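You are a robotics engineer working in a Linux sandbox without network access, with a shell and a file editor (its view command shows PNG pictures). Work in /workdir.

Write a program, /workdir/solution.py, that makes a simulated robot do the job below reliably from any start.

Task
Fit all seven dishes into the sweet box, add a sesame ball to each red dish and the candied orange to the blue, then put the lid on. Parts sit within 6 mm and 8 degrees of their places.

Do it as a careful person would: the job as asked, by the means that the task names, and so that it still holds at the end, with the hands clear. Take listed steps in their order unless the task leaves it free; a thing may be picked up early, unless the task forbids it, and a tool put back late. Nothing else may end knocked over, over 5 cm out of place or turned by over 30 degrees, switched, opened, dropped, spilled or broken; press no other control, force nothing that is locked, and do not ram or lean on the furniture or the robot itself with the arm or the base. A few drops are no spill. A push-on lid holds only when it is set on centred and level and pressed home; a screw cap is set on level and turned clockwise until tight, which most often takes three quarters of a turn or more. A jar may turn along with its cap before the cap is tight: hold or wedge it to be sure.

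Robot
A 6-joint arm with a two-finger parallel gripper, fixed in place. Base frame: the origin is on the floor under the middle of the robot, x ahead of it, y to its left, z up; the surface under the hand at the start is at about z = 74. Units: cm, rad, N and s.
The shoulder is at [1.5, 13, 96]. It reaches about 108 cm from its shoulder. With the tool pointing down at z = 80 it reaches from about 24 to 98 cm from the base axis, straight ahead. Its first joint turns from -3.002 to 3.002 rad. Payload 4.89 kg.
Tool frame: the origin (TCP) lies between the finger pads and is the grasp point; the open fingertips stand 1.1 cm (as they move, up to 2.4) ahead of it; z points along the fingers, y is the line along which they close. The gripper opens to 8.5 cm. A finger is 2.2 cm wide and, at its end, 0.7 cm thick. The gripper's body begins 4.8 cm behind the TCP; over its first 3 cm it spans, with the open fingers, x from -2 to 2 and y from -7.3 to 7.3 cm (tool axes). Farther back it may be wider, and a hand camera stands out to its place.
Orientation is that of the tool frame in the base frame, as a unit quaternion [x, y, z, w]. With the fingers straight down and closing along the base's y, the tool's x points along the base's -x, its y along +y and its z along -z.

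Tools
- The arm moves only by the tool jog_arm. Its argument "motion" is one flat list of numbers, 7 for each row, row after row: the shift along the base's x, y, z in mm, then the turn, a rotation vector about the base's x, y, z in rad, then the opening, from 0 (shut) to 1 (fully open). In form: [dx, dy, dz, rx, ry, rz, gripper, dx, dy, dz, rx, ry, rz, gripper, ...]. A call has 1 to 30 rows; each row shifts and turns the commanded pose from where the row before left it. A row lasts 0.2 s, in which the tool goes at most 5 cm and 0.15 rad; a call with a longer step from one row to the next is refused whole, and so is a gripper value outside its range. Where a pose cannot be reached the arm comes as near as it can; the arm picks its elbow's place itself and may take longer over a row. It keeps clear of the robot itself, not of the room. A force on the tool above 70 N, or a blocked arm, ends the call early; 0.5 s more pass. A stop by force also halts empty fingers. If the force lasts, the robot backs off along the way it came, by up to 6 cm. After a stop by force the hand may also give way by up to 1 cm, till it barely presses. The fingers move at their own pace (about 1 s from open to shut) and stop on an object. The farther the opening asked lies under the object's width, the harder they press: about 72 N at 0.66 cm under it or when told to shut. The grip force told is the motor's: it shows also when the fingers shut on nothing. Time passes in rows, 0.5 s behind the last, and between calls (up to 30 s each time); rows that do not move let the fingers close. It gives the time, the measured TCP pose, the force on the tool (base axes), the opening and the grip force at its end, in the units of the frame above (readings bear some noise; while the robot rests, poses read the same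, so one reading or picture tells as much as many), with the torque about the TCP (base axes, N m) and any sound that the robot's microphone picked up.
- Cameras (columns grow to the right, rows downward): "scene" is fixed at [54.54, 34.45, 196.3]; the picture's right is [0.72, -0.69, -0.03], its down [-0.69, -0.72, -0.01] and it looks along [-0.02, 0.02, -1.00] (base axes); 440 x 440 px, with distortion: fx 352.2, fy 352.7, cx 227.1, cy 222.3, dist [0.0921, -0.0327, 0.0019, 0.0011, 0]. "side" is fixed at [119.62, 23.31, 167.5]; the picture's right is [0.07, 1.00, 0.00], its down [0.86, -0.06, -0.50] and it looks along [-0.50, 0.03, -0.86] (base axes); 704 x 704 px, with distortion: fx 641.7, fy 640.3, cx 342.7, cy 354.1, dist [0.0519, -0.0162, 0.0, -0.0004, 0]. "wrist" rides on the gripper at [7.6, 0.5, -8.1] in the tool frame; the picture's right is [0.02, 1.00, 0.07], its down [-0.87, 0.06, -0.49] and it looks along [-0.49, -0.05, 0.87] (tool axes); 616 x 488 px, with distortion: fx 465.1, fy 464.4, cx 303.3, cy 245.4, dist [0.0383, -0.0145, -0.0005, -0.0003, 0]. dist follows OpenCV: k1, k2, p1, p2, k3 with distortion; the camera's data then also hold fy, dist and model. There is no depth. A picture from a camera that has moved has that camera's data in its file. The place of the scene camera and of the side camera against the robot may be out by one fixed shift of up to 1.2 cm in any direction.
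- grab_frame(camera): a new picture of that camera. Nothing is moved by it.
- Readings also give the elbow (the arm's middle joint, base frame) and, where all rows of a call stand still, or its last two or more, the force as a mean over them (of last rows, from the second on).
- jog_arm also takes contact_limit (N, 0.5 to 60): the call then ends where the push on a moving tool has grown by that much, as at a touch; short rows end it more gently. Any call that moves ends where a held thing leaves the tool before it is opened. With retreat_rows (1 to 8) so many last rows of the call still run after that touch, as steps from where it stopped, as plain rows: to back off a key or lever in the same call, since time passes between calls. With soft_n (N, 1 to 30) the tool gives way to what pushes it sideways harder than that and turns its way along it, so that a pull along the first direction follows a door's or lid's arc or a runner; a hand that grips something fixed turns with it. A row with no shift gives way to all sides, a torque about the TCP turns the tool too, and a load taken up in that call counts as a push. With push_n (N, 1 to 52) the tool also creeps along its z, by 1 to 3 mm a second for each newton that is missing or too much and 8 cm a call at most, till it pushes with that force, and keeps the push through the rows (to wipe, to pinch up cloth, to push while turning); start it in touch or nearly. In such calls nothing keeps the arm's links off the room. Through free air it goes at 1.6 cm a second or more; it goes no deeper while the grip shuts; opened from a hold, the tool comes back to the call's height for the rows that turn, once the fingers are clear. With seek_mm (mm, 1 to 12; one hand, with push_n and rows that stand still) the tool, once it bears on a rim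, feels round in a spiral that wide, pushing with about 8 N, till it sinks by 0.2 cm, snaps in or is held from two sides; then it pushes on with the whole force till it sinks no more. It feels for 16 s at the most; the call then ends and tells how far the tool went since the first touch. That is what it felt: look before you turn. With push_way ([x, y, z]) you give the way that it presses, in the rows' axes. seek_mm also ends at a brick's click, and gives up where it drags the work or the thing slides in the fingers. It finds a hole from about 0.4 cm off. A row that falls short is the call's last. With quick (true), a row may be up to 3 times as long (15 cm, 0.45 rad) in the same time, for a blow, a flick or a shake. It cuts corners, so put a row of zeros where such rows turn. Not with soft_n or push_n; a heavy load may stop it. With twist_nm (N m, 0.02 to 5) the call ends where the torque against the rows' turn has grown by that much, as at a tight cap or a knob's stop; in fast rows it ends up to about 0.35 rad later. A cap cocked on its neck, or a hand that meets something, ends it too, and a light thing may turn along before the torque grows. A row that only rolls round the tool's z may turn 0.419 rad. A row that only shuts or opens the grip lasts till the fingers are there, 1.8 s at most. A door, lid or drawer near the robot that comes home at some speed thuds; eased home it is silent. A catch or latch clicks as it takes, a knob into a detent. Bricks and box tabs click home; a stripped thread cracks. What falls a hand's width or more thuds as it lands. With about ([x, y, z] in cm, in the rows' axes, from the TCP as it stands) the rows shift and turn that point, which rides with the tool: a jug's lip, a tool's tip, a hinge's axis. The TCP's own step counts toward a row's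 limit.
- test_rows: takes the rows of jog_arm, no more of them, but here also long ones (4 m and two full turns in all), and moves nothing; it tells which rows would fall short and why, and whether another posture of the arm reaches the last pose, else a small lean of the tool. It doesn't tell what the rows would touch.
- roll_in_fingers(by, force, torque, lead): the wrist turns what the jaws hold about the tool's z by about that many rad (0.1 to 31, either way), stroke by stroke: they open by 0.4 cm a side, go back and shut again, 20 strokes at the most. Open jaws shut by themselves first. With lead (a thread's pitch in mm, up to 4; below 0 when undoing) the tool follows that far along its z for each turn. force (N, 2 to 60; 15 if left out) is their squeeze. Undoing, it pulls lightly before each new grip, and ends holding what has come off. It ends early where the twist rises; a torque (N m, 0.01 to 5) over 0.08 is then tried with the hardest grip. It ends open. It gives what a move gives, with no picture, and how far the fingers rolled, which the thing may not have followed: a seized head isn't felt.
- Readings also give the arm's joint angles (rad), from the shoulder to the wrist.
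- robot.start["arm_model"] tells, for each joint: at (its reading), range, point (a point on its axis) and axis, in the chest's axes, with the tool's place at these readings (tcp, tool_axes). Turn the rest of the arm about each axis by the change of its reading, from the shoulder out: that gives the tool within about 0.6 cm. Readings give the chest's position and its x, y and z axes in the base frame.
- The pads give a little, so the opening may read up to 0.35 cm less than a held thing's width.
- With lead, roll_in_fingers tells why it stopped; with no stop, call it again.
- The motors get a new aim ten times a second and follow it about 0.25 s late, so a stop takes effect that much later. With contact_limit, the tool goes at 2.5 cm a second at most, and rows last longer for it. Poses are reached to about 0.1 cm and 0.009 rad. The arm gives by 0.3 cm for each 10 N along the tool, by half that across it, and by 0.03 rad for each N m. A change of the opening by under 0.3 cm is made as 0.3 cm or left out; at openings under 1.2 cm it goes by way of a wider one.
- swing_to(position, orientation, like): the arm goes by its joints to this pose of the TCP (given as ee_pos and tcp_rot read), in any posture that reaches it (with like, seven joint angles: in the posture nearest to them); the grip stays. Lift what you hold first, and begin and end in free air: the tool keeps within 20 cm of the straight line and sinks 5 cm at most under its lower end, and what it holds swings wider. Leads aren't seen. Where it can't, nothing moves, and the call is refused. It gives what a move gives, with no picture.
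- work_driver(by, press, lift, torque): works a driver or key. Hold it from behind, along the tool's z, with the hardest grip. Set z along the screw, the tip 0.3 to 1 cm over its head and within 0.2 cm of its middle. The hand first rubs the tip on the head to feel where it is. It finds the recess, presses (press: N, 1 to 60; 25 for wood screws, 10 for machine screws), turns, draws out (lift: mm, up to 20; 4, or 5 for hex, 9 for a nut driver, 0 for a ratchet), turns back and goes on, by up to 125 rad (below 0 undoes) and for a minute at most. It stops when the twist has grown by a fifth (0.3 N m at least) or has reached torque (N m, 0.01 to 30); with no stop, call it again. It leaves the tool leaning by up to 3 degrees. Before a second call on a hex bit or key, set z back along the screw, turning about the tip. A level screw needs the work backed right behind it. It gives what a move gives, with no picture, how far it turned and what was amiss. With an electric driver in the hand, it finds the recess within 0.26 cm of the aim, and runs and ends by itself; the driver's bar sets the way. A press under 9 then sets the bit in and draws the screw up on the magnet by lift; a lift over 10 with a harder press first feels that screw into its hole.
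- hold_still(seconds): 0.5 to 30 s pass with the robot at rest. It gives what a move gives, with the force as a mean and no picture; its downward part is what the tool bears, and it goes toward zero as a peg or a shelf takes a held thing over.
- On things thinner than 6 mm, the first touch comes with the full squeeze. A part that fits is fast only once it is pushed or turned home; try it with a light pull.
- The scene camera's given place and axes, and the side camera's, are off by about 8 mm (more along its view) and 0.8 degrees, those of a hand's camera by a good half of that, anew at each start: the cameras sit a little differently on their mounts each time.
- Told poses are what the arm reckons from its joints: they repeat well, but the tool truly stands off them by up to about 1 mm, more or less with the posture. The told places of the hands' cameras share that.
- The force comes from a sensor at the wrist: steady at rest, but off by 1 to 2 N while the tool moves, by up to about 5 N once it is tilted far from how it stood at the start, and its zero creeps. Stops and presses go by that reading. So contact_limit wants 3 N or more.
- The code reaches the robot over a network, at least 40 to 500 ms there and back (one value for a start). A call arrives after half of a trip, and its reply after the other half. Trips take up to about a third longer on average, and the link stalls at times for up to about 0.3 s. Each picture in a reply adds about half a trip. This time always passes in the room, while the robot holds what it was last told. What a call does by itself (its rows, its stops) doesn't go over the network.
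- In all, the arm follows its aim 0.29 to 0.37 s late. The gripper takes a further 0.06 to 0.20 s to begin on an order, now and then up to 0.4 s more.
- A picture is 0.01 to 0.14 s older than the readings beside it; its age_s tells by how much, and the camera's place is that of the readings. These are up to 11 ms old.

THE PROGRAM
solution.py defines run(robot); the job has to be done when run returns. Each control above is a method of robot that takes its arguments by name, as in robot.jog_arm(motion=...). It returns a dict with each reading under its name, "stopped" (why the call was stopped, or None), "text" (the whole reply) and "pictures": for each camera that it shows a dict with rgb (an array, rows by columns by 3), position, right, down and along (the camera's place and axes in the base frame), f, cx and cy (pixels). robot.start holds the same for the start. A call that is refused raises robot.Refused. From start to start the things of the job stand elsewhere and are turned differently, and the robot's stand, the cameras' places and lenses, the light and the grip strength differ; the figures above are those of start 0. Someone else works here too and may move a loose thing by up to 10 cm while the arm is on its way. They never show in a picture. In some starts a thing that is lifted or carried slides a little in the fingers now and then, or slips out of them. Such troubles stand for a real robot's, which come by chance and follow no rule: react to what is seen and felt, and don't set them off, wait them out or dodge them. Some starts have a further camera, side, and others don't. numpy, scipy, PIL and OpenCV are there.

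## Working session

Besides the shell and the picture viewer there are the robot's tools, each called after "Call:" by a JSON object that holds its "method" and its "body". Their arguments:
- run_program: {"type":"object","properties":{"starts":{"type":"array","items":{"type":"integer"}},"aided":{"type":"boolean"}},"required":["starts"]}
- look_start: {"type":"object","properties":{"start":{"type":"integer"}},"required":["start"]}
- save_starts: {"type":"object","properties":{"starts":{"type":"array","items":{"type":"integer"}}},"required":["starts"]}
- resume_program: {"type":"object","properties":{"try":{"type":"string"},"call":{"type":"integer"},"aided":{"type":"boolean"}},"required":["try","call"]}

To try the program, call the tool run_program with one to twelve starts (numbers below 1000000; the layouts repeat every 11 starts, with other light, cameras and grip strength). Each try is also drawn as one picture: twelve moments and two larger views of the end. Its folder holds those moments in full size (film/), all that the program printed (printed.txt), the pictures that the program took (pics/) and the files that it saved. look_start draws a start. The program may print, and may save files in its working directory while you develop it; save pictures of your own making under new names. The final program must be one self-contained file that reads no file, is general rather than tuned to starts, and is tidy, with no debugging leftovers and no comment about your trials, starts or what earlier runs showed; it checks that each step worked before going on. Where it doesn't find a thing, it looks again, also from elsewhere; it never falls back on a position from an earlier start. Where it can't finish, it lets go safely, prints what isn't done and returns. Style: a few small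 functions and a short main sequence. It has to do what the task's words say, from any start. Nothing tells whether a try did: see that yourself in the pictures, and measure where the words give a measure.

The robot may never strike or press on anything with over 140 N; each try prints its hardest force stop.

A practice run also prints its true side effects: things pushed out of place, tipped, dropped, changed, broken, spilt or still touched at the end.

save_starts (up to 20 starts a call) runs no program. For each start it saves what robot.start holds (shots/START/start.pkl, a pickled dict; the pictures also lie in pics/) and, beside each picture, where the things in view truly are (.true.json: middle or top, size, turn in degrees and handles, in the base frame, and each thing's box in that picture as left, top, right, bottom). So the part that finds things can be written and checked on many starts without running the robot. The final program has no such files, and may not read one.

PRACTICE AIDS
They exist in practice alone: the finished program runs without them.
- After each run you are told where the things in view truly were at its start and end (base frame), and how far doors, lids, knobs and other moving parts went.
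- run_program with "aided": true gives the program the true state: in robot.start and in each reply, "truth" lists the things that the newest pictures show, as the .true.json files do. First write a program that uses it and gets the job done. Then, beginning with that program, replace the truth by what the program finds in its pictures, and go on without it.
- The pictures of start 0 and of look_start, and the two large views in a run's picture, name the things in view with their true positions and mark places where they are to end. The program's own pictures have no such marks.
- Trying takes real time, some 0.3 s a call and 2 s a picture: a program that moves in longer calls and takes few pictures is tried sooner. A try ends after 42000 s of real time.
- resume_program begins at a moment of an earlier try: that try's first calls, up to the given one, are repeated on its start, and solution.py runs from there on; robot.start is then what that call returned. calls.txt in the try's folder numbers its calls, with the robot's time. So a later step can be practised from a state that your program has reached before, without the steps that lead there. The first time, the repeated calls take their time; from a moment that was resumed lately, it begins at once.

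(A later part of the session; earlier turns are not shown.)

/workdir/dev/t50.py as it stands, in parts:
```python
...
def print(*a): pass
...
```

```bash
cd /workdir && cat src/5_handling.py src/6_main.py
```

```text
# ---------------------------------------------------------------- choosing a grasp

@dataclass(frozen=True)
class Hold:
    """How a kind of thing is held."""
    height: float   # of the pinched spot above its foot
    width: float    # between the pads
    bite: float     # how far the fingertips reach past that spot
    before: float   # room between the pads on the way to it
    after: float    # and on letting go


HOLD = dict.fromkeys(DISHES, Hold(DISH_TOP - 0.3, WALL_IN - WALL_OUT, 1.0, 1.5, 1.0)) | {
    "ball": Hold(BALL_TOP / 2, 2 * SWEET_RADIUS, 0.8, 1.5, 0.7),
    "orange": Hold(1.15, 2 * SWEET_RADIUS - 0.04, 0.4, 1.5, 0.32),
    "lid": Hold(KNOB_TOP - 0.6, KNOB_WIDTH, 1.0, 2.0, 2.0),
}
TILTS = (0, 0.15, -0.15, 0.3, -0.3, 0.45, -0.45, 0.6, -0.6, 0.72, -0.72)


def grasps(thing):
    """(cost, tool pose in the thing's frame), cheapest first: across a dish's wall, a sweet or the lid's knob."""
    hold, size, found = HOLD[thing.kind], thing.size, []
    stations = wall_stations(thing.kind) if thing.kind in DISHES else around((0, 0), 16)[:8]
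    for (x, y, *normal), side, tilt in product(stations, (1, -1), TILTS):
        lever = abs(((x, y) - OUTLINE[thing.kind].mean(0)) @ (normal[1], -normal[0]))
        axes = turn(z=angle_of(normal) + side * QUARTER) @ DOWN @ turn(y=tilt)
        depth = hold.bite * (1 - 0.9 * abs(tilt)) * size - tip_reach(hold.width * size)
        grasp = shift(x * size, y * size, hold.height * size) @ axes @ shift(z=depth)
        if lever < 3:
            found.append((4 * abs(tilt) + 0.3 * lever, grasp))
    return sorted(found, key=lambda option: option[0])


def hand_points(opening, camera):
    """Points on the fingers and on the housings to both sides of the gripper, in the tool frame."""
    half, tip = opening / 2, tip_reach(opening)
    pad = product(np.linspace(-1.1, 1.1, 5), half + np.linspace(0, 0.72, 3), tip - np.arange(0, 3, 0.5))
    back = ((x, half + 1.13 + 0.12 * up, tip - up) for x in (-0.65, 0, 0.65) for up in np.arange(0.65, 4, 0.5))
    finger, housing = np.array([*pad, *back]), camera + np.array(list(product((-2, 2), repeat=3)))
    return np.vstack([finger, finger * (1, -1, 1), housing, housing * (-1, 1, 1)])


def strain(bench, thing, grasp, room, obstacles):
    """How awkward a grasp is where the thing stands; infinite if out of reach or blocked."""
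    tool = thing.pose @ grasp
    if not bench.arm.reaches(tool, shift(z=9) @ tool):
        return np.inf
    points = apply(tool, hand_points(HOLD[thing.kind].width * thing.size + room, bench.bracket[:3, 3]))
    gap = min(points[:, 2].min() - bench.table, *(other.gap(points) for other in [thing] + obstacles))
    return np.inf if gap < -0.05 else 12 * max(0, 0.55 - gap) ** 2 + 0.04 * bench.arm.posture(tool)[5] ** 2


def best_transfer(bench, thing, goal, obstacles):
    """The easiest (cost, grasp, goal) that suits the thing both where it is and at its goal."""
    hold, best = HOLD[thing.kind], (np.inf, None, None)
    for cost, grasp in grasps(thing):
        if cost < best[0] and (cost := cost + strain(bench, thing, grasp, hold.before, obstacles)) < best[0]:
            options = [(cost + strain(bench, end, grasp, hold.after, obstacles), grasp, end) for end in goal.twins()]
            best = min([best] + options, key=lambda option: option[0])
    return best


def free_spots(bench, thing):
    """The thing as it could be set down on the roomiest parts of the table within easy reach."""
    table = cv2.convexHull(np.float32(bench.ground))
    points = np.mgrid[-90:90:3.0, -90:90:3.0].reshape(2, -1).T
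    points = points[abs(norm(points - bench.arm.shoulder[:2], axis=1) - 64) < 19]
    room = np.min([[cv2.pointPolygonTest(table, tuple(point), True) + 5 for point in points],
                   *(other.outside(at_height(points, bench.table)) for other in bench.others(thing))], axis=0)
    for index, yaw in product(np.argsort(-room)[:4], (0, 0.8, -0.8, 1.6, -1.6, 2.4, -2.4, np.pi)):
        spot = thing.at(shift(*points[index], bench.table) @ turn(z=yaw_of(thing.pose) + yaw))
        if all(other.gap(spot.foot()) > 1.2 for other in bench.others(thing)):
            yield spot


def plan(bench, thing, place):
    """A grasp and a goal: the place itself or, where no upright grasp suits both ends, a spot to grasp it anew.

    A lid that lies askew on the box is also set aside first, so that the contents can be checked.
    """
    def is_direct(cost, grasp, _):
        return cost < np.inf and (thing.kind in ("ball", "lid") or tilt_of(grasp @ DOWN) < 0.2)

    goal, obstacles = bench.goal(place), bench.others(thing)
    best = best_transfer(bench, thing, goal, obstacles)
    if not is_direct(*best) or (place is LID and bench.is_over_box(thing)):
        for spot in free_spots(bench, thing):
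            detour = best_transfer(bench, thing, spot, obstacles)
            if detour[0] < best[0] + 0.5 and is_direct(*best_transfer(bench, spot, goal, obstacles)):
                return detour[1:]
    if best[0] == np.inf:
        raise Mishap("there is no way to take hold of it")
    return best[1:]


# ---------------------------------------------------------------- handling

BY_WALL = (0.06, 0.03, 0.15, 0.02, 0.012, 0.005)  # spreads of a held thing's pose, in the tool's axes
BY_KNOB = (0.06, 0.03, 0.15, 0.02, 0.012, 0.1)
ARM_ERROR = (0.04, 0.04, 0.005, 1e-5, 1e-5, 0.001)


class Load:
    """A thing on its way from where it lies to a goal."""

    def __init__(self, bench, thing, grasp, goal):
        self.bench, self.arm, self.hold = bench, bench.arm, HOLD[thing.kind]
        self.thing, self.grasp, self.goal = thing, grasp, goal.pose
        self.held_width, self.drift = None, np.eye(4)

    @property
    def pose(self):
        return self.arm.tool @ inv(self.grasp)

    def is_held(self):
        if self.held_width is None:
            return False
        if self.thing.kind in SWEETS:
            return any(force > 0.35 for force in self.arm.squeezes(20))
        return self.arm.width > self.held_width / 2

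    def check_hold(self):
        if not self.is_held():
            raise Mishap("it is not in the fingers")

    def check(self, worked, trouble):
        self.check_hold()
        if not worked:
            raise Mishap(trouble)

    def pick_up(self):
        arm, thing, width = self.arm, self.thing, self.hold.width * self.thing.size
        arm.opening = width + self.hold.before
        if not arm.travel(shift(z=4) @ thing.pose @ self.grasp, self.bench.skyline + 4):
            raise Mishap("the hand did not get to it")
        seen = refine([self.bench.picture()], thing, (0.1, 0.1, 0.01, 1e-5, 1e-5, 0.005))
        _d("    hover %.2f" % seen.score, (seen.pose - thing.pose)[:3, 3])  # DEBUG
        if seen.score < 0.7:
            raise Mishap("it is no longer where it was")
        arm.move(shift(z=3) @ seen.pose @ self.grasp)
        if not arm.move(seen.pose @ self.grasp, 0.5, contact_limit=5):
            raise Mishap("the fingers met something on their way down")
        if thing.kind in SWEETS:
            self.pinch_gently(width)
        else:
            arm.grip(0)
        arm.rest()
        self.held_width = arm.width
        _d("    grip", arm.width, arm.reading["gripper_force"], "%.2f" % width)  # DEBUG
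        self.check(abs(arm.width - width) < 0.2 + 0.1 * width, "the fingers did not close on it as they should")

    def pinch_gently(self, width):
        """Closes on soft food till it just holds. Steps this fine have to go by way of a wider opening."""
        for opening in np.arange(width + 0.2, width - 0.7, -0.03):
            self.arm.grip(opening + 0.36)
            self.arm.grip(opening)
            _d("      pinch %.2f" % opening, self.arm.width, self.arm.reading["gripper_force"])  # DEBUG
            if self.arm.squeeze > 0.15 and np.mean(list(self.arm.squeezes(4))) > 0.55:
                return

    def measure_in_hand(self, view):
        """Measures how the thing hangs in the fingers by now; it may have slid down."""
        pinch, spread = self.arm.tool @ shift(z=1.8), BY_WALL if self.thing.kind in DISHES else BY_KNOB
        guesses = [self.thing.at(shift(z=-slide) @ self.pose) for slide in (0, 0.35, 0.7, 1.05)]
        fits = [refine([view], guess, spread, NEAR, pinch) for guess in guesses]
        held = next(fit for fit in fits if fit.score >= max(fit.score for fit in fits) - 0.1)
        _e = inv(pinch) @ held.pose @ inv(self.pose) @ pinch  # DEBUG
        _d("    in hand", fits.index(held), np.array([f.score for f in fits]).round(2), _e[:3, 3], twist(np.eye(4), _e), _err(held))  # DEBUG
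        self.check(held.score > 0.7, "it has shifted in the fingers")
        self.grasp = inv(held.pose) @ self.arm.tool

    def look(self):
        """Measures the thing in the fingers against the box or dish that is to take it."""
        view, bench = self.bench.picture(), self.bench
        if self.thing.kind not in SWEETS:
            self.measure_in_hand(view)
        packed = list(bench.packed.values())
        taker = next((dish for dish in packed if dish.outside(self.goal[:3, 3]) < 0), bench.box)
        view = view.without(thing.corners() for thing in [self.thing.at(self.pose)] + packed * (taker is bench.box))
        seen = refine([view], taker, ARM_ERROR, NEAR[1:], self.goal)
        self.drift = seen.pose @ inv(taker.pose)
        _d("    drift", (self.drift @ self.goal - self.goal)[:3, 3], "%.4f  %.2f/%.2f" % (yaw_of(self.drift), *agreement(view, seen)))  # DEBUG
        self.check(seen.score > 0.35 or agreement(view, seen)[1] < 0.12, "the box is no longer as it was")

    def target(self, lift, aside=(0, 0)):
        """The tool pose that holds the thing so far above and aside of its goal."""
        return shift(*aside, lift) @ self.drift @ self.goal @ self.grasp

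    def carrying_height(self):
        """Above all things; but a dish, which may turn over if it falls far, only above those near its way."""
        bench, reach = self.bench, norm(OUTLINE[self.thing.kind], axis=1).max() * self.thing.size
        lowest, highest = bench.table + LID_TOP * bench.size, bench.skyline + 0.7
        if self.thing.kind not in DISHES or "lid" not in (other.kind for other in bench.loose):
            return highest
        way = [(tool @ inv(self.grasp))[:2, 3] for tool in self.arm.arc(self.arm.aim, self.target(0), 30)]
        summits = np.vstack([other.summits() for other in bench.others(self.thing)])
        near = norm(summits[:, None, :2] - way, axis=2).min(1) < reach + 6
        sag = reach * (0.1 + tilt_of(self.pose))
        return np.clip(summits[near, 2].max(initial=0) + sag + 0.8, lowest, highest)

    def carry(self):
        lift = self.carrying_height() - self.goal[2, 3]
        _d("    carry %.1f" % (self.carrying_height() - self.bench.table))  # DEBUG
        self.check(self.arm.travel(self.target(lift), self.target(lift)[2, 3], 2.5), "the arm was stopped on its way")

    def ease_to(self, lift, aside=(0, 0), limit=5):
        """Moves to a height above the goal. False if it touches something first."""
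        arrived = self.arm.move(self.target(lift, aside), 0.4, contact_limit=limit)
        self.check_hold()
        return arrived

    def touch_down(self, aside=(0, 0), limit=4):
        """Lowers the thing until it bears. False if it stops as high as the box's rim."""
        if self.ease_to(0.25, aside, limit):
            self.arm.move(self.target(-0.5, aside), 0.08, contact_limit=limit)
        _d("    down %.2f" % (self.pose - self.goal)[2, 3], self.arm.reading["ft_force"])  # DEBUG
        return (self.pose - self.goal)[2, 3] < 0.65 * (BOX_RIM - BOX_FLOOR) * self.thing.size

    def fit_dish(self):
        """Sinks the dish a little aside of its neighbours, closes up to them above the box's rim and sets it down."""
        size, foot = self.thing.size, self.thing.at(self.goal).foot()
        neighbours, rim = self.bench.packed.values(), (BOX_RIM - BOX_FLOOR) * size
        aside = max([(0, 0), *(0.6 * directions(16))],
                    key=lambda way: min((other.outside(foot + (*way, 0)).min() for other in neighbours), default=0))
        self.arm.move(self.target(BALL_TOP * size + 1.5, aside))
        self.check(self.ease_to(rim + 0.9, aside), "something is in its way")
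        for _ in range(3):
            self.ease_to(rim + 0.85, limit=8)
            self.look()
            self.ease_to(rim + 0.6, limit=8)
            if self.touch_down():
                return
        raise Mishap("it does not go down into its place")

    def lay_sweet(self):
        self.arm.move(self.target(DISH_TOP * self.thing.size + 0.5))
        self.look()
        self.ease_to(DISH_TOP * self.thing.size, limit=3)
        self.check(self.ease_to(0.15, limit=3) or (self.pose - self.goal)[2, 3] < 0.5, "something is in its way")

    def seat_lid(self):
        """Lowers the lid over the box and presses it home, feeling round if it comes down on the rim."""
        self.arm.move(self.target(LID_TOP * self.thing.size))
        self.look()
        for aside in [(0, 0), *(0.3 * directions(8))]:
            self.ease_to(2 * self.thing.size, aside)
            if self.touch_down(aside, limit=10):
                return
            self.ease_to(2 * self.thing.size, aside, limit=30)
        raise Mishap("it does not go down over the box")

    def set_down(self):
        self.carry()
        self.look()
        if self.bench.box.outside(self.goal[:3, 3]) > 0:
            self.check(self.stand(), "something is in its way")
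        elif self.thing.kind in DISHES:
            self.fit_dish()
        elif self.thing.kind in SWEETS:
            self.lay_sweet()
        else:
            self.seat_lid()

    def stand(self):
        return self.ease_to(0.1, limit=3) if self.thing.kind in SWEETS else self.touch_down()

    def put_back(self):
        """Returns a thing that is still held to the table."""
        if self.is_held() and norm((self.pose - self.thing.pose)[:3, 3]) > 1:
            from_table = abs(self.thing.pose[2, 3] - self.bench.table) < 0.2
            self.goal = (self.thing if from_table else next(free_spots(self.bench, self.thing), self.thing)).pose
            self.drift = np.eye(4)
            with suppress(Mishap):
                self.carry()
                self.stand()

    def let_go(self):
        """Opens just enough, draws the hand straight up and notes where the thing was left."""
        if self.held_width is not None:
            self.thing.pose = self.pose if self.is_held() else levelled(self.pose, self.bench.table)
            self.arm.grip((self.arm.opening or self.held_width) + self.hold.after)
        self.arm.withdraw(self.bench.skyline + 4)


def stand_up(bench, dish):
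    """Tips a dish that lies on a wall back onto its foot, with the shut fingers near the top of its rim."""
    arm, (foot, rim) = bench.arm, np.split(dish.corners(), 2)
    spot = 0.45 * rim[rim[:, 2] > rim[:, 2].max() - 1].mean(0) + 0.55 * rim.mean(0)
    lever, height = spot - foot[foot[:, 2].argmin()], max(bench.skyline, *rim[:, 2]) + 4
    front = shift(*spot) @ turn(z=angle_of(dish.pose[:, 2])) @ shift(x=2.1)
    for tilt, quarters in product(TILTS, (0, 2, 1, 3)):
        ready = front @ turn(z=quarters * QUARTER) @ DOWN @ turn(y=tilt) @ shift(z=-tip_reach(0))
        if strain(bench, dish, inv(dish.pose) @ ready, 0, bench.others(dish)) < 2:
            break
    else:
        raise Mishap("the fingers do not get at it")
    touch = shift(*-front[:3, 0]) @ ready
    arc = [shift(*apply(turn(*-angle * front[:3, 1]), lever) - lever) @ touch for angle in np.linspace(0, 1, 21)]
    arm.grip(0)
    if arm.travel(shift(z=4) @ ready, height) and arm.move(ready, 0.5, contact_limit=3):
        arm.follow(line(ready, touch, 0.25) + arc, contact_limit=3)
    arm.withdraw(height)
    dish.pose = levelled(dish.pose @ shift(z=-2), bench.table)


# ---------------------------------------------------------------- the job

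ATTEMPTS = 8


def bring(bench, place):
    """Moves one fitting part to its place, or to a better spot on its way there."""
    thing = bench.find(place.kind)
    if tilt_of(thing.pose) > 1.1:
        print(f"{place.name}: it lies on its side")
        stand_up(bench, thing)
        return
    load = Load(bench, thing, *plan(bench, thing, place))
    _d(place.name, "at", thing.pose[:3, 3], "tilt %.2f" % tilt_of(load.grasp @ DOWN), "to", load.goal[:3, 3])  # DEBUG
    try:
        load.pick_up()
        load.set_down()
    except Exception:
        load.put_back()
        raise
    finally:
        load.let_go()
    if bench.is_over_box(thing):
        bench.loose.remove(thing)
        bench.packed[place] = thing


def pack(bench):
    """Fills the places in their order, looking at the box after each move."""
    attempts = Counter()
    while bench.missing():
        place = bench.missing()[0]
        attempts[place] += 1
        if attempts[place] > ATTEMPTS:
            raise Stuck(f"the {place.name} cannot be put in its place")
        try:
            bring(bench, place)
        except (Mishap, bench.robot.Refused) as trouble:
            print(f"{place.name}: {trouble}")
        _before = set(bench.packed)  # DEBUG
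        bench.inspect()
        if _before - set(bench.packed): print("UNPACKED", [p.name for p in _before - set(bench.packed)])  # DEBUG
        if place in bench.packed: _e = inv(bench.goal(place).pose) @ bench.packed[place].pose; _d("    placed", _e[:3, 3], "%.3f" % yaw_of(_e))  # DEBUG


def run(robot):
    bench = Bench(robot)
    try:
        bench.take_stock()
        _d("table %.2f size %.3f" % (bench.table, bench.size), len(bench.loose))  # DEBUG
        pack(bench)
        print("The box is packed and closed.")
    except (Stuck, robot.Refused) as trouble:
        print(f"Stopped, as {trouble}. Not done: {', '.join(place.name for place in bench.missing())}.")
```

```bash
cd /workdir && grep -n "DEBUG\|_d(\|_err\|truth\|open(" solution.py; awk 'length>120' solution.py; python3 -m pyflakes solution.py 2>&1 | head; python3 - <<'E'
import ast,re
s=open('/workdir/solution.py').read()
t=ast.parse(s)
names=set()
for n in ast.walk(t):
    if isinstance(n,(ast.FunctionDef,ast.ClassDef)): names.add(n.name)
for n in t.body:
    if isinstance(n,ast.Assign):
        for x in ast.walk(n):
            if isinstance(x,ast.Name) and isinstance(x.ctx,ast.Store): names.add(x.id)
for n in sorted(names):
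    if len(re.findall(r'\b'+n+r'\b',s))<2: print('unused',n)
E
cp solution.py dev/solution_044.py; cp -r src src_044; ls dev
```

```text
python3.13: No module named pyflakes
a.png
base.py
body_drop.py
body_lay.py
body_look.py
body_none.py
body_two.py
cal.pkl
cal1.npy
collect.py
det.pkl
e40.py
e41.py
e42.py
e43.py
e44.py
e45.py
e70.py
e71.py
e72.py
e73.py
e74.py
e75.py
e76.py
ed.py
exp3.py
exp_grip.py
g1.py
g2.py
g3.py
g4.py
g5.py
geo.py
inhand_new.pkl
inhand_old.pkl
looks.pkl
looks2.pkl
m1.png
m2.png
mkres.py
mont.py
o1.txt
o2.txt
p.out
pin.py
q.py
rec.py
rows.pkl
sab.py
solution_026.py
solution_044.py
t1.py
t10.py
t11.py
t12.py
t13.py
t14.py
t15.py
t16.py
t17.py
t18.py
t19.py
t2.py
t20.py
t21.py
t22.py
t23.py
t24.py
t25.py
t3.py
t30.py
t31.py
t32.py
t33.py
t34.py
t35.py
t36.py
t37.py
t38.py
t39.py
t4.py
t40.py
t41.py
t42.py
t43.py
t44.py
t45.py
t46.py
t47.py
t48.py
t49.py
t5.py
t50.py
t51.py
t6.py
t60.py
t61.py
t62.py
t63.py
t64.py
t65.py
t66.py
t67.py
t68.py
t69.py
t7.py
t8.py
t9.py
tv.py
```

Call:
{"method": "run_program", "body": {"starts": [22000,22001,22002,22003,22004,22005,22006,22007,22008,22009,22010]}}

```text
start 22000: the program ran to its end; ended at 923 s after 534 calls; force stops 0; side effects: none; picture: runs/044_start22000/film.png
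truly, at the start (base frame, cm): large dish middle [82.4, 6.4, 75.5], turned 65.0 degrees; large dish middle [96.3, 30.1, 75.5], turned -105.0 degrees; medium dish middle [51.4, 26.3, 75.5], turned -122.0 degrees; small dish middle [75.5, 15.8, 75.5], turned -162.0 degrees; small dish middle [11.6, 74.5, 75.5], turned -75.0 degrees; square dish middle [31.8, 46.5, 75.5], turned 100.0 degrees; slanted dish middle [73.9, 27.4, 75.5], turned 60.0 degrees; sesame ball middle [40.9, 37.5, 75.7], turned -16.0 degrees; sesame ball middle [86.6, 48.4, 75.7], turned 43.0 degrees; candied orange middle [30.1, 58.3, 74.9], turned -113.0 degrees; box lid middle [43.0, 74.1, 77.5], turned -38.0 degrees
truly, at the end (base frame, cm): large dish middle [72.3, 45.5, 76.3], turned 102.0 degrees; large dish middle [66.5, 49.3, 76.3], turned -168.0 degrees; medium dish middle [62.3, 36.5, 76.3], turned 147.0 degrees; small dish middle [68.0, 42.2, 76.3], turned 12.0 degrees; small dish middle [59.5, 47.8, 76.3], turned -77.0 degrees; square dish middle [63.0, 43.7, 76.3], turned 147.0 degrees; slanted dish middle [71.2, 38.2, 76.3], turned 12.0 degrees; sesame ball middle [73.4, 45.7, 76.8], turned -62.0 degrees; sesame ball middle [66.3, 50.4, 76.8], turned 87.0 degrees; candied orange middle [63.1, 43.7, 76.0], turned -145.0 degrees; box lid middle [67.5, 44.7, 78.3], turned -78.0 degrees; sweet box middle [67.5, 44.6, 75.1], turned -78.0 degrees
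slanted dish: it is no longer where it was
The box is packed and closed.

start 22001: the program ran to its end; ended at 831 s after 500 calls; force stops 0; side effects: none; picture: runs/044_start22001/film.png
truly, at the start (base frame, cm): large dish middle [79.5, 36.1, 76.4], turned 163.0 degrees; large dish middle [93.6, 9.3, 76.4], turned -152.0 degrees; medium dish middle [38.2, 13.7, 76.4], turned -45.0 degrees; small dish middle [60.9, 15.8, 76.4], turned 157.0 degrees; small dish middle [23.4, 32.6, 76.4], turned 132.0 degrees; square dish middle [68.8, 7.0, 76.4], turned -80.0 degrees; slanted dish middle [57.2, -2.5, 76.4], turned -63.0 degrees; sesame ball middle [17.0, 72.4, 76.6], turned -77.0 degrees; sesame ball middle [36.6, 42.9, 76.6], turned 48.0 degrees; candied orange middle [26.1, 63.2, 75.8], turned -166.0 degrees; box lid middle [47.5, 69.2, 78.4], turned -111.0 degrees
truly, at the end (base frame, cm): large dish middle [54.8, 36.0, 77.1], turned 125.0 degrees; large dish middle [48.0, 37.2, 77.1], turned -145.0 degrees; medium dish middle [49.3, 23.8, 77.1], turned 170.0 degrees; small dish middle [52.3, 31.2, 77.1], turned 35.0 degrees; small dish middle [42.3, 33.1, 77.1], turned -55.0 degrees; square dish middle [47.2, 30.6, 77.1], turned -100.0 degrees; slanted dish middle [56.8, 29.0, 77.1], turned 35.0 degrees; sesame ball middle [47.5, 38.0, 77.7], turned 169.0 degrees; sesame ball middle [55.6, 36.6, 77.7], turned 25.0 degrees; candied orange middle [47.3, 30.7, 76.9], turned 170.0 degrees; box lid middle [51.0, 33.3, 79.1], turned -145.0 degrees; sweet box middle [50.9, 33.3, 75.9], turned -55.0 degrees
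The box is packed and closed.

start 22002: the program ran to its end; ended at 968 s after 567 calls; force stops 0; side effects: none; picture: runs/044_start22002/film.png
truly, at the start (base frame, cm): large dish middle [84.3, 43.3, 75.9], turned 53.0 degrees; large dish middle [90.4, 11.2, 75.9], turned -146.0 degrees; medium dish middle [71.2, 21.5, 75.9], turned 105.0 degrees; small dish middle [25.9, 75.5, 75.9], turned -44.0 degrees; small dish middle [25.1, 49.9, 75.9], turned -26.0 degrees; square dish middle [43.3, 31.0, 75.9], turned -51.0 degrees; slanted dish middle [60.4, 20.1, 75.9], turned -18.0 degrees; sesame ball middle [66.6, 2.6, 76.1], turned -90.0 degrees; sesame ball middle [32.7, 60.6, 76.1], turned 106.0 degrees; candied orange middle [11.4, 62.6, 75.2], turned 133.0 degrees; box lid middle [52.5, 82.6, 78.0], turned 123.0 degrees
truly, at the end (base frame, cm): large dish middle [56.3, 47.4, 76.7], turned -98.0 degrees; large dish middle [62.2, 51.7, 76.7], turned 172.0 degrees; medium dish middle [67.6, 38.4, 76.7], turned -143.0 degrees; small dish middle [63.9, 46.3, 76.7], turned 83.0 degrees; small dish middle [55.3, 39.7, 76.7], turned -8.0 degrees; square dish middle [60.7, 41.8, 76.7], turned -53.0 degrees; slanted dish middle [69.1, 48.1, 76.7], turned 82.0 degrees; sesame ball middle [62.2, 52.7, 77.3], turned 24.0 degrees; sesame ball middle [55.2, 47.5, 77.3], turned 40.0 degrees; candied orange middle [60.8, 41.7, 76.4], turned 44.0 degrees; box lid middle [61.3, 46.6, 78.8], turned 82.0 degrees; sweet box middle [61.4, 46.7, 75.4], turned -8.0 degrees
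blue dish: it is not in the fingers
blue dish: it is not in the fingers
slanted dish: it is no longer where it was
The box is packed and closed.

start 22003: the program ran to its end; ended at 904 s after 564 calls; force stops 0; side effects: none; picture: runs/044_start22003/film.png
truly, at the start (base frame, cm): large dish middle [86.9, -8.3, 75.0], turned 102.0 degrees; large dish middle [106.1, 7.0, 75.0], turned 175.0 degrees; medium dish middle [102.3, 32.0, 75.0], turned 123.0 degrees; small dish middle [49.2, 47.8, 75.0], turned -98.0 degrees; small dish middle [41.0, 59.3, 75.0], turned 4.0 degrees; square dish middle [80.7, 13.8, 75.0], turned -46.0 degrees; slanted dish middle [90.3, 26.6, 75.0], turned -65.0 degrees; sesame ball middle [61.9, 4.2, 75.2], turned -103.0 degrees; sesame ball middle [53.1, 23.3, 75.2], turned 136.0 degrees; candied orange middle [37.5, 69.8, 74.4], turned 54.0 degrees; box lid middle [59.6, 68.1, 77.0], turned 175.0 degrees
truly, at the end (base frame, cm): large dish middle [67.1, 44.8, 75.8], turned -158.0 degrees; large dish middle [73.3, 42.1, 75.8], turned 112.0 degrees; medium dish middle [65.1, 31.3, 75.8], turned 157.0 degrees; small dish middle [60.4, 41.9, 75.8], turned -68.0 degrees; small dish middle [69.7, 38.1, 75.8], turned 22.0 degrees; square dish middle [64.5, 38.5, 75.8], turned -22.0 degrees; slanted dish middle [73.8, 34.7, 75.8], turned 23.0 degrees; sesame ball middle [66.8, 45.8, 76.3], turned 40.0 degrees; sesame ball middle [74.2, 42.5, 76.3], turned -170.0 degrees; candied orange middle [64.6, 38.5, 75.5], turned 18.0 degrees; box lid middle [68.9, 40.3, 77.8], turned 112.0 degrees; sweet box middle [68.9, 40.4, 74.6], turned -67.0 degrees
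The box is packed and closed.

start 22004: the program ran to its end; ended at 1114 s after 541 calls; force stops 0; side effects: none; picture: runs/044_start22004/film.png
truly, at the start (base frame, cm): large dish middle [72.3, 29.4, 75.0], turned 71.0 degrees; large dish middle [70.2, 59.6, 75.0], turned -151.0 degrees; medium dish middle [42.5, 77.3, 75.0], turned -76.0 degrees; small dish middle [29.0, 31.6, 75.0], turned 83.0 degrees; small dish middle [51.9, 74.4, 75.0], turned -102.0 degrees; square dish middle [54.0, 29.4, 75.0], turned 155.0 degrees; slanted dish middle [58.8, 48.3, 75.0], turned -158.0 degrees; sesame ball middle [12.6, 53.6, 75.2], turned 1.0 degrees; sesame ball middle [-0.8, 47.8, 75.2], turned 48.0 degrees; candied orange middle [-12.5, 84.9, 74.3], turned 10.0 degrees; box lid middle [9.2, 82.9, 77.2], turned 107.0 degrees; sweet box middle [33.4, 55.3, 74.5], turned -18.0 degrees
truly, at the end (base frame, cm): large dish middle [35.0, 60.4, 75.8], turned 162.0 degrees; large dish middle [28.3, 56.9, 75.8], turned -108.0 degrees; medium dish middle [38.3, 45.7, 75.8], turned -153.0 degrees; small dish middle [26.1, 49.3, 75.8], turned -18.0 degrees; small dish middle [35.9, 54.5, 75.8], turned 72.0 degrees; square dish middle [32.0, 50.3, 75.8], turned -153.0 degrees; slanted dish middle [41.6, 55.3, 75.8], turned -108.0 degrees; sesame ball middle [27.3, 57.1, 76.4], turned -74.0 degrees; sesame ball middle [35.4, 61.6, 76.4], turned 63.0 degrees; candied orange middle [32.0, 50.5, 75.5], turned 26.0 degrees; box lid middle [33.4, 55.2, 78.0], turned 72.0 degrees; sweet box middle [33.4, 55.3, 74.5], turned -18.0 degrees
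first red dish: it is no longer where it was
second red dish: it is not in the fingers
The box is packed and closed.

start 22005: the program ran to its end; ended at 930 s after 516 calls; force stops 0; side effects: none; picture: runs/044_start22005/film.png
truly, at the start (base frame, cm): large dish middle [62.4, 61.0, 76.1], turned 125.0 degrees; large dish middle [88.6, 36.1, 76.1], turned 69.0 degrees; medium dish middle [60.3, 23.1, 76.1], turned 122.0 degrees; small dish middle [4.0, 79.1, 76.1], turned 37.0 degrees; small dish middle [11.5, 44.1, 76.1], turned 16.0 degrees; square dish middle [74.4, 14.9, 76.1], turned 79.0 degrees; slanted dish middle [66.4, 31.4, 76.1], turned 167.0 degrees; sesame ball middle [23.6, 36.2, 76.3], turned -48.0 degrees; sesame ball middle [49.9, 25.2, 76.3], turned -18.0 degrees; candied orange middle [8.3, 50.4, 75.5], turned -29.0 degrees; box lid middle [27.6, 76.0, 78.1], turned 128.0 degrees; sweet box middle [39.3, 51.2, 75.6], turned -53.0 degrees
truly, at the end (base frame, cm): large dish middle [43.2, 54.1, 76.8], turned 126.0 degrees; large dish middle [36.5, 55.2, 76.8], turned -143.0 degrees; medium dish middle [37.9, 41.6, 76.8], turned 171.0 degrees; small dish middle [40.8, 49.2, 76.8], turned 36.0 degrees; small dish middle [30.8, 50.6, 76.8], turned -54.0 degrees; square dish middle [35.6, 48.4, 76.8], turned 172.0 degrees; slanted dish middle [45.3, 46.9, 76.8], turned -143.0 degrees; sesame ball middle [44.1, 54.7, 77.4], turned -70.0 degrees; sesame ball middle [35.8, 56.1, 77.4], turned 63.0 degrees; candied orange middle [35.6, 48.4, 76.6], turned -72.0 degrees; box lid middle [39.2, 51.2, 78.8], turned 127.0 degrees; sweet box middle [39.3, 51.2, 75.6], turned -53.0 degrees
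The box is packed and closed.

start 22006: the program ran to its end; ended at 885 s after 549 calls; force stops 0; side effects: none; picture: runs/044_start22006/film.png
truly, at the start (base frame, cm): large dish middle [96.8, 18.5, 75.0], turned 17.0 degrees; large dish middle [93.9, 38.7, 75.0], turned 55.0 degrees; medium dish middle [79.0, 50.1, 75.0], turned 152.0 degrees; small dish middle [35.3, 50.6, 75.0], turned -51.0 degrees; small dish middle [22.6, 66.1, 75.0], turned -42.0 degrees; square dish middle [76.2, 6.1, 75.0], turned -53.0 degrees; slanted dish middle [80.3, 30.8, 75.0], turned -82.0 degrees; sesame ball middle [45.5, 25.2, 75.2], turned -102.0 degrees; sesame ball middle [13.4, 77.3, 75.2], turned -23.0 degrees; candied orange middle [27.0, 50.6, 74.4], turned -132.0 degrees; box lid middle [52.8, 76.9, 77.1], turned -108.0 degrees
truly, at the end (base frame, cm): large dish middle [60.0, 50.4, 75.8], turned -176.0 degrees; large dish middle [65.5, 45.7, 75.8], turned 94.0 degrees; medium dish middle [53.7, 37.5, 75.8], turned 139.0 degrees; small dish middle [52.4, 49.7, 75.8], turned -86.0 degrees; small dish middle [60.5, 42.8, 75.8], turned 5.0 degrees; square dish middle [55.4, 45.1, 75.8], turned 50.0 degrees; slanted dish middle [63.3, 38.2, 75.8], turned -176.0 degrees; sesame ball middle [66.7, 45.8, 76.4], turned -156.0 degrees; sesame ball middle [59.9, 51.5, 76.4], turned 15.0 degrees; candied orange middle [55.6, 45.1, 75.6], turned -172.0 degrees; box lid middle [60.4, 45.3, 77.9], turned -86.0 degrees; sweet box middle [60.4, 45.4, 74.5], turned 4.0 degrees
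blue dish: it is no longer where it was
The box is packed and closed.

start 22007: the program ran to its end; ended at 998 s after 619 calls; force stops 0; side effects: none; picture: runs/044_start22007/film.png
truly, at the start (base frame, cm): large dish middle [108.0, 13.7, 75.6], turned 170.0 degrees; large dish middle [109.3, -15.9, 75.6], turned 134.0 degrees; medium dish middle [91.0, -5.2, 75.6], turned -79.0 degrees; small dish middle [82.7, -14.7, 75.6], turned -39.0 degrees; small dish middle [59.2, 31.7, 75.6], turned -11.0 degrees; square dish middle [69.5, 65.9, 75.6], turned -121.0 degrees; slanted dish middle [67.4, -7.5, 75.6], turned 116.0 degrees; sesame ball middle [59.9, 13.9, 75.8], turned -175.0 degrees; sesame ball middle [56.0, 63.6, 75.8], turned -146.0 degrees; candied orange middle [46.4, 32.3, 74.9], turned 118.0 degrees; box lid middle [80.4, 44.1, 77.7], turned -168.0 degrees; sweet box middle [77.7, 14.9, 75.1], turned -69.0 degrees
truly, at the end (base frame, cm): large dish middle [82.4, 16.7, 76.4], turned 111.0 degrees; large dish middle [75.8, 19.7, 76.4], turned -159.0 degrees; medium dish middle [73.4, 5.3, 76.4], turned 156.0 degrees; small dish middle [78.6, 12.4, 76.4], turned 21.0 degrees; small dish middle [68.8, 16.8, 76.4], turned -69.0 degrees; square dish middle [73.0, 13.1, 76.4], turned 155.0 degrees; slanted dish middle [82.6, 8.8, 76.4], turned -159.0 degrees; sesame ball middle [83.5, 17.1, 77.0], turned 163.0 degrees; sesame ball middle [75.4, 20.7, 77.0], turned 100.0 degrees; candied orange middle [73.1, 13.2, 76.1], turned 117.0 degrees; box lid middle [77.5, 14.9, 78.5], turned -159.0 degrees; sweet box middle [77.7, 14.9, 75.1], turned -69.0 degrees
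blue dish: it is no longer where it was
The box is packed and closed.

start 22008: the program ran to its end; ended at 926 s after 522 calls; force stops 0; side effects: none; picture: runs/044_start22008/film.png
truly, at the start (base frame, cm): large dish middle [89.1, 50.0, 76.2], turned -14.0 degrees; large dish middle [92.8, 3.6, 76.2], turned -177.0 degrees; medium dish middle [68.6, -0.3, 76.2], turned -169.0 degrees; small dish middle [67.3, 14.0, 76.2], turned -142.0 degrees; small dish middle [37.4, 35.7, 76.2], turned 5.0 degrees; square dish middle [46.7, 42.1, 76.2], turned 8.0 degrees; slanted dish middle [80.8, 19.4, 76.2], turned -83.0 degrees; sesame ball middle [51.3, 24.4, 76.4], turned 144.0 degrees; sesame ball middle [29.2, 62.0, 76.4], turned -7.0 degrees; candied orange middle [26.2, 50.5, 75.5], turned 48.0 degrees; box lid middle [65.0, 67.8, 78.3], turned -56.0 degrees; sweet box middle [66.7, 33.6, 75.7], turned -54.0 degrees
truly, at the end (base frame, cm): large dish middle [63.5, 37.8, 77.0], turned -144.0 degrees; large dish middle [71.0, 36.6, 77.0], turned 126.0 degrees; medium dish middle [65.1, 23.2, 77.0], turned 171.0 degrees; small dish middle [68.3, 31.4, 77.0], turned 36.0 degrees; small dish middle [57.6, 33.0, 77.0], turned -54.0 degrees; square dish middle [62.7, 30.6, 77.0], turned -9.0 degrees; slanted dish middle [73.3, 28.9, 77.0], turned 36.0 degrees; sesame ball middle [72.0, 37.2, 77.6], turned 122.0 degrees; sesame ball middle [63.0, 38.6, 77.6], turned -119.0 degrees; candied orange middle [62.8, 30.6, 76.7], turned 27.0 degrees; box lid middle [66.8, 33.5, 79.1], turned -54.0 degrees; sweet box middle [66.7, 33.6, 75.7], turned -54.0 degrees
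medium dish: it is no longer where it was
The box is packed and closed.

start 22009: the program ran to its end; ended at 996 s after 530 calls; force stops 0; side effects: none; picture: runs/044_start22009/film.png
truly, at the start (base frame, cm): large dish middle [77.2, 34.2, 74.6], turned 130.0 degrees; large dish middle [89.7, 25.0, 74.6], turned -47.0 degrees; medium dish middle [83.4, 12.4, 74.6], turned 148.0 degrees; small dish middle [26.4, 44.4, 74.6], turned -92.0 degrees; small dish middle [70.5, 17.3, 74.6], turned -50.0 degrees; square dish middle [54.1, 15.2, 74.6], turned -171.0 degrees; slanted dish middle [80.2, 50.2, 74.6], turned -160.0 degrees; sesame ball middle [30.4, 34.3, 74.7], turned -27.0 degrees; sesame ball middle [34.9, 47.0, 74.7], turned 5.0 degrees; candied orange middle [19.0, 48.0, 73.9], turned -179.0 degrees; box lid middle [37.8, 75.9, 76.6], turned 147.0 degrees; sweet box middle [54.5, 37.2, 74.1], turned -77.0 degrees
truly, at the end (base frame, cm): large dish middle [59.4, 38.3, 75.3], turned 103.0 degrees; large dish middle [53.4, 42.1, 75.3], turned -167.0 degrees; medium dish middle [49.3, 28.7, 75.3], turned 148.0 degrees; small dish middle [46.2, 40.5, 75.3], turned -77.0 degrees; small dish middle [55.0, 34.7, 75.3], turned 13.0 degrees; square dish middle [49.9, 36.3, 75.3], turned -122.0 degrees; slanted dish middle [58.5, 30.6, 75.3], turned -167.0 degrees; sesame ball middle [60.4, 38.6, 75.9], turned -59.0 degrees; sesame ball middle [53.2, 43.2, 75.9], turned 63.0 degrees; candied orange middle [50.0, 36.4, 75.1], turned 135.0 degrees; box lid middle [54.6, 37.2, 77.4], turned 103.0 degrees; sweet box middle [54.5, 37.2, 74.1], turned -77.0 degrees
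slanted dish: it is no longer where it was
The box is packed and closed.

start 22010: the program ran to its end; ended at 953 s after 586 calls; force stops 0; side effects: none; picture: runs/044_start22010/film.png
truly, at the start (base frame, cm): large dish middle [78.5, 65.1, 76.1], turned -52.0 degrees; large dish middle [94.3, 45.8, 76.1], turned -123.0 degrees; medium dish middle [41.3, 37.0, 76.1], turned -23.0 degrees; small dish middle [67.9, 19.4, 76.1], turned -110.0 degrees; small dish middle [24.8, 66.2, 76.1], turned 105.0 degrees; square dish middle [89.4, 23.4, 76.1], turned -17.0 degrees; slanted dish middle [81.2, 37.6, 76.1], turned -29.0 degrees; sesame ball middle [12.6, 73.0, 76.3], turned -10.0 degrees; sesame ball middle [21.7, 89.5, 76.3], turned 6.0 degrees; candied orange middle [33.1, 51.7, 75.4], turned -168.0 degrees; box lid middle [41.5, 80.4, 78.3], turned 55.0 degrees
truly, at the end (base frame, cm): large dish middle [59.8, 54.9, 76.9], turned 134.0 degrees; large dish middle [52.1, 55.1, 76.9], turned -136.0 degrees; medium dish middle [55.6, 40.4, 76.9], turned 179.0 degrees; small dish middle [46.5, 49.3, 76.9], turned -46.0 degrees; small dish middle [57.9, 49.1, 76.9], turned 44.0 degrees; square dish middle [52.1, 47.6, 76.9], turned -1.0 degrees; slanted dish middle [63.1, 47.3, 76.9], turned 44.0 degrees; sesame ball middle [60.7, 55.7, 77.5], turned -12.0 degrees; sesame ball middle [51.4, 56.0, 77.5], turned -86.0 degrees; candied orange middle [52.2, 47.6, 76.7], turned 179.0 degrees; box lid middle [55.9, 51.2, 79.2], turned 44.0 degrees; sweet box middle [55.9, 51.2, 75.6], turned -46.0 degrees
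slanted dish: it is not in the fingers
The box is packed and closed.
```

```bash
cd /workdir && ls runs/044_start22002 runs/044_start22002/film; ls runs/044_start22002/pics | tail -5; cat runs/044_start22002/printed.txt; cat start0/pics/000_scene.true.json 2>/dev/null | head -50; ls shots | head -30
```

```text
runs/044_start22002:
calls.txt
film
film.png
pics
printed.txt
solution.py

runs/044_start22002/film:
00_0s.png
01_33s.png
02_73s.png
03_116s.png
04_166s.png
05_242s.png
06_302s.png
07_419s.png
08_586s.png
09_723s.png
10_850s.png
11_968s.png
608_wrist.png
618_wrist.json
618_wrist.png
621_wrist.json
621_wrist.png
blue dish: it is not in the fingers
blue dish: it is not in the fingers
slanted dish: it is no longer where it was
The box is packed and closed.
0
1
10
11
12
13
14
15
16
17
18
19
2
20
21
22
23
24
25
26
27
28
29
3
30
31
32
33
34
35
```

View /workdir/runs/044_start22002/film.png

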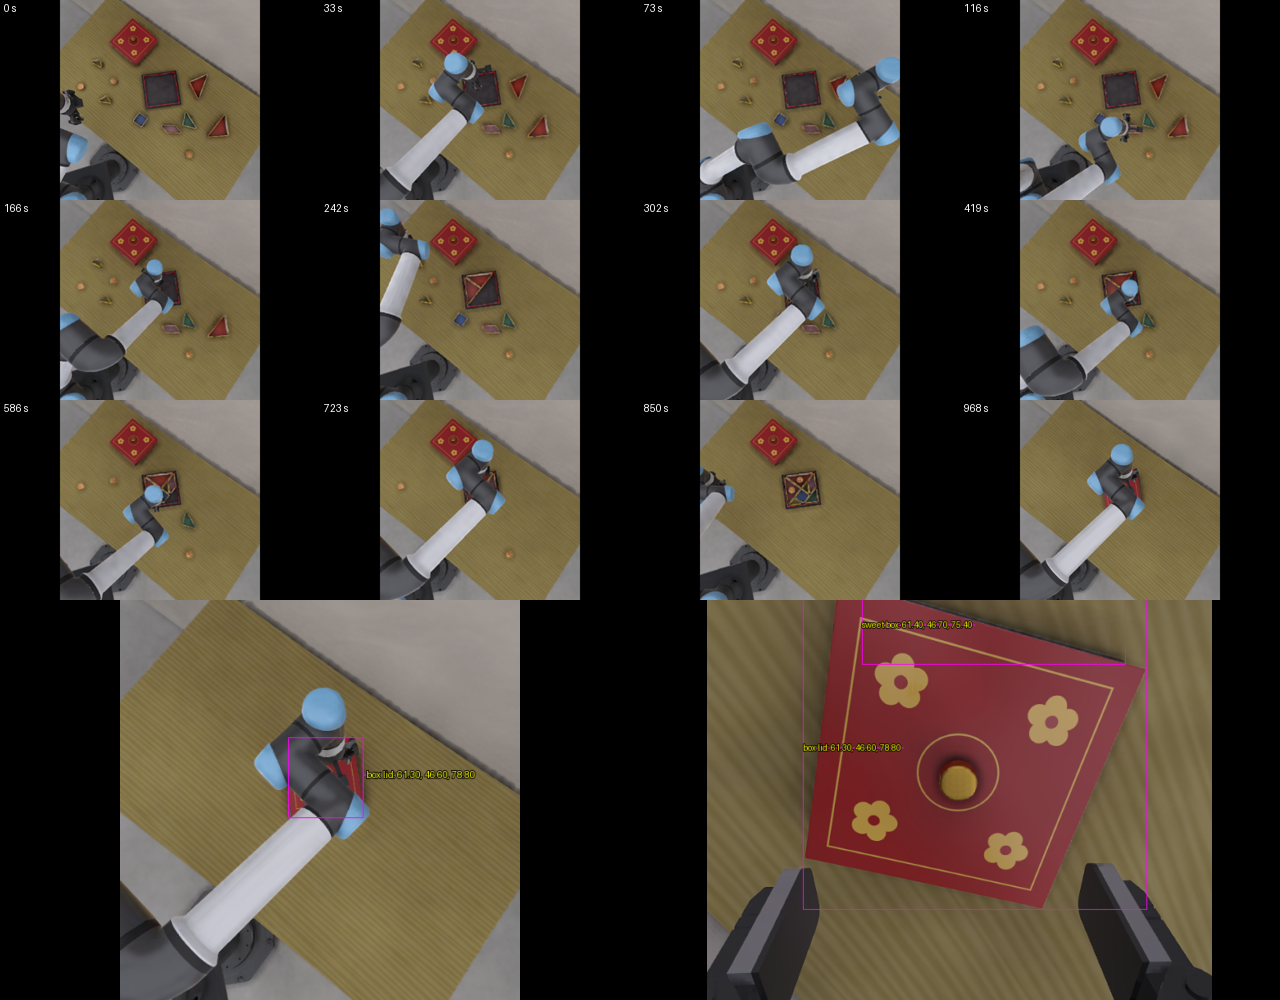

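Call:
{"method": "look_start", "body": {"start": 22006}}

```text
time: 0.0
ee_pos: [55.7, 6.32, 103.64]
tcp_rot: [0.0, 1.0, 0.0, -0.001]
ft_force: [0.0, 0.0, 0.0]
ft_torque: [0.0, 0.0, 0.0]
gripper_width: 8.52
gripper_force: 0.0
joint angles: [-0.145, 0.014, 0.0, 1.833, 1.845, 1.571, -0.143]
elbow: [6.7, 0.59, 138.51]
chest position: [-0.01, -0.0, 95.99]
chest axes: [[1.0, 0.0, 0.0], [0.0, 1.0, 0.0], [0.0, 0.0, 1.0]]
pictures: runs/045_start22006/pics/000_scene.png, runs/045_start22006/pics/000_wrist.png, runs/045_start22006/pics/000_side.png
```

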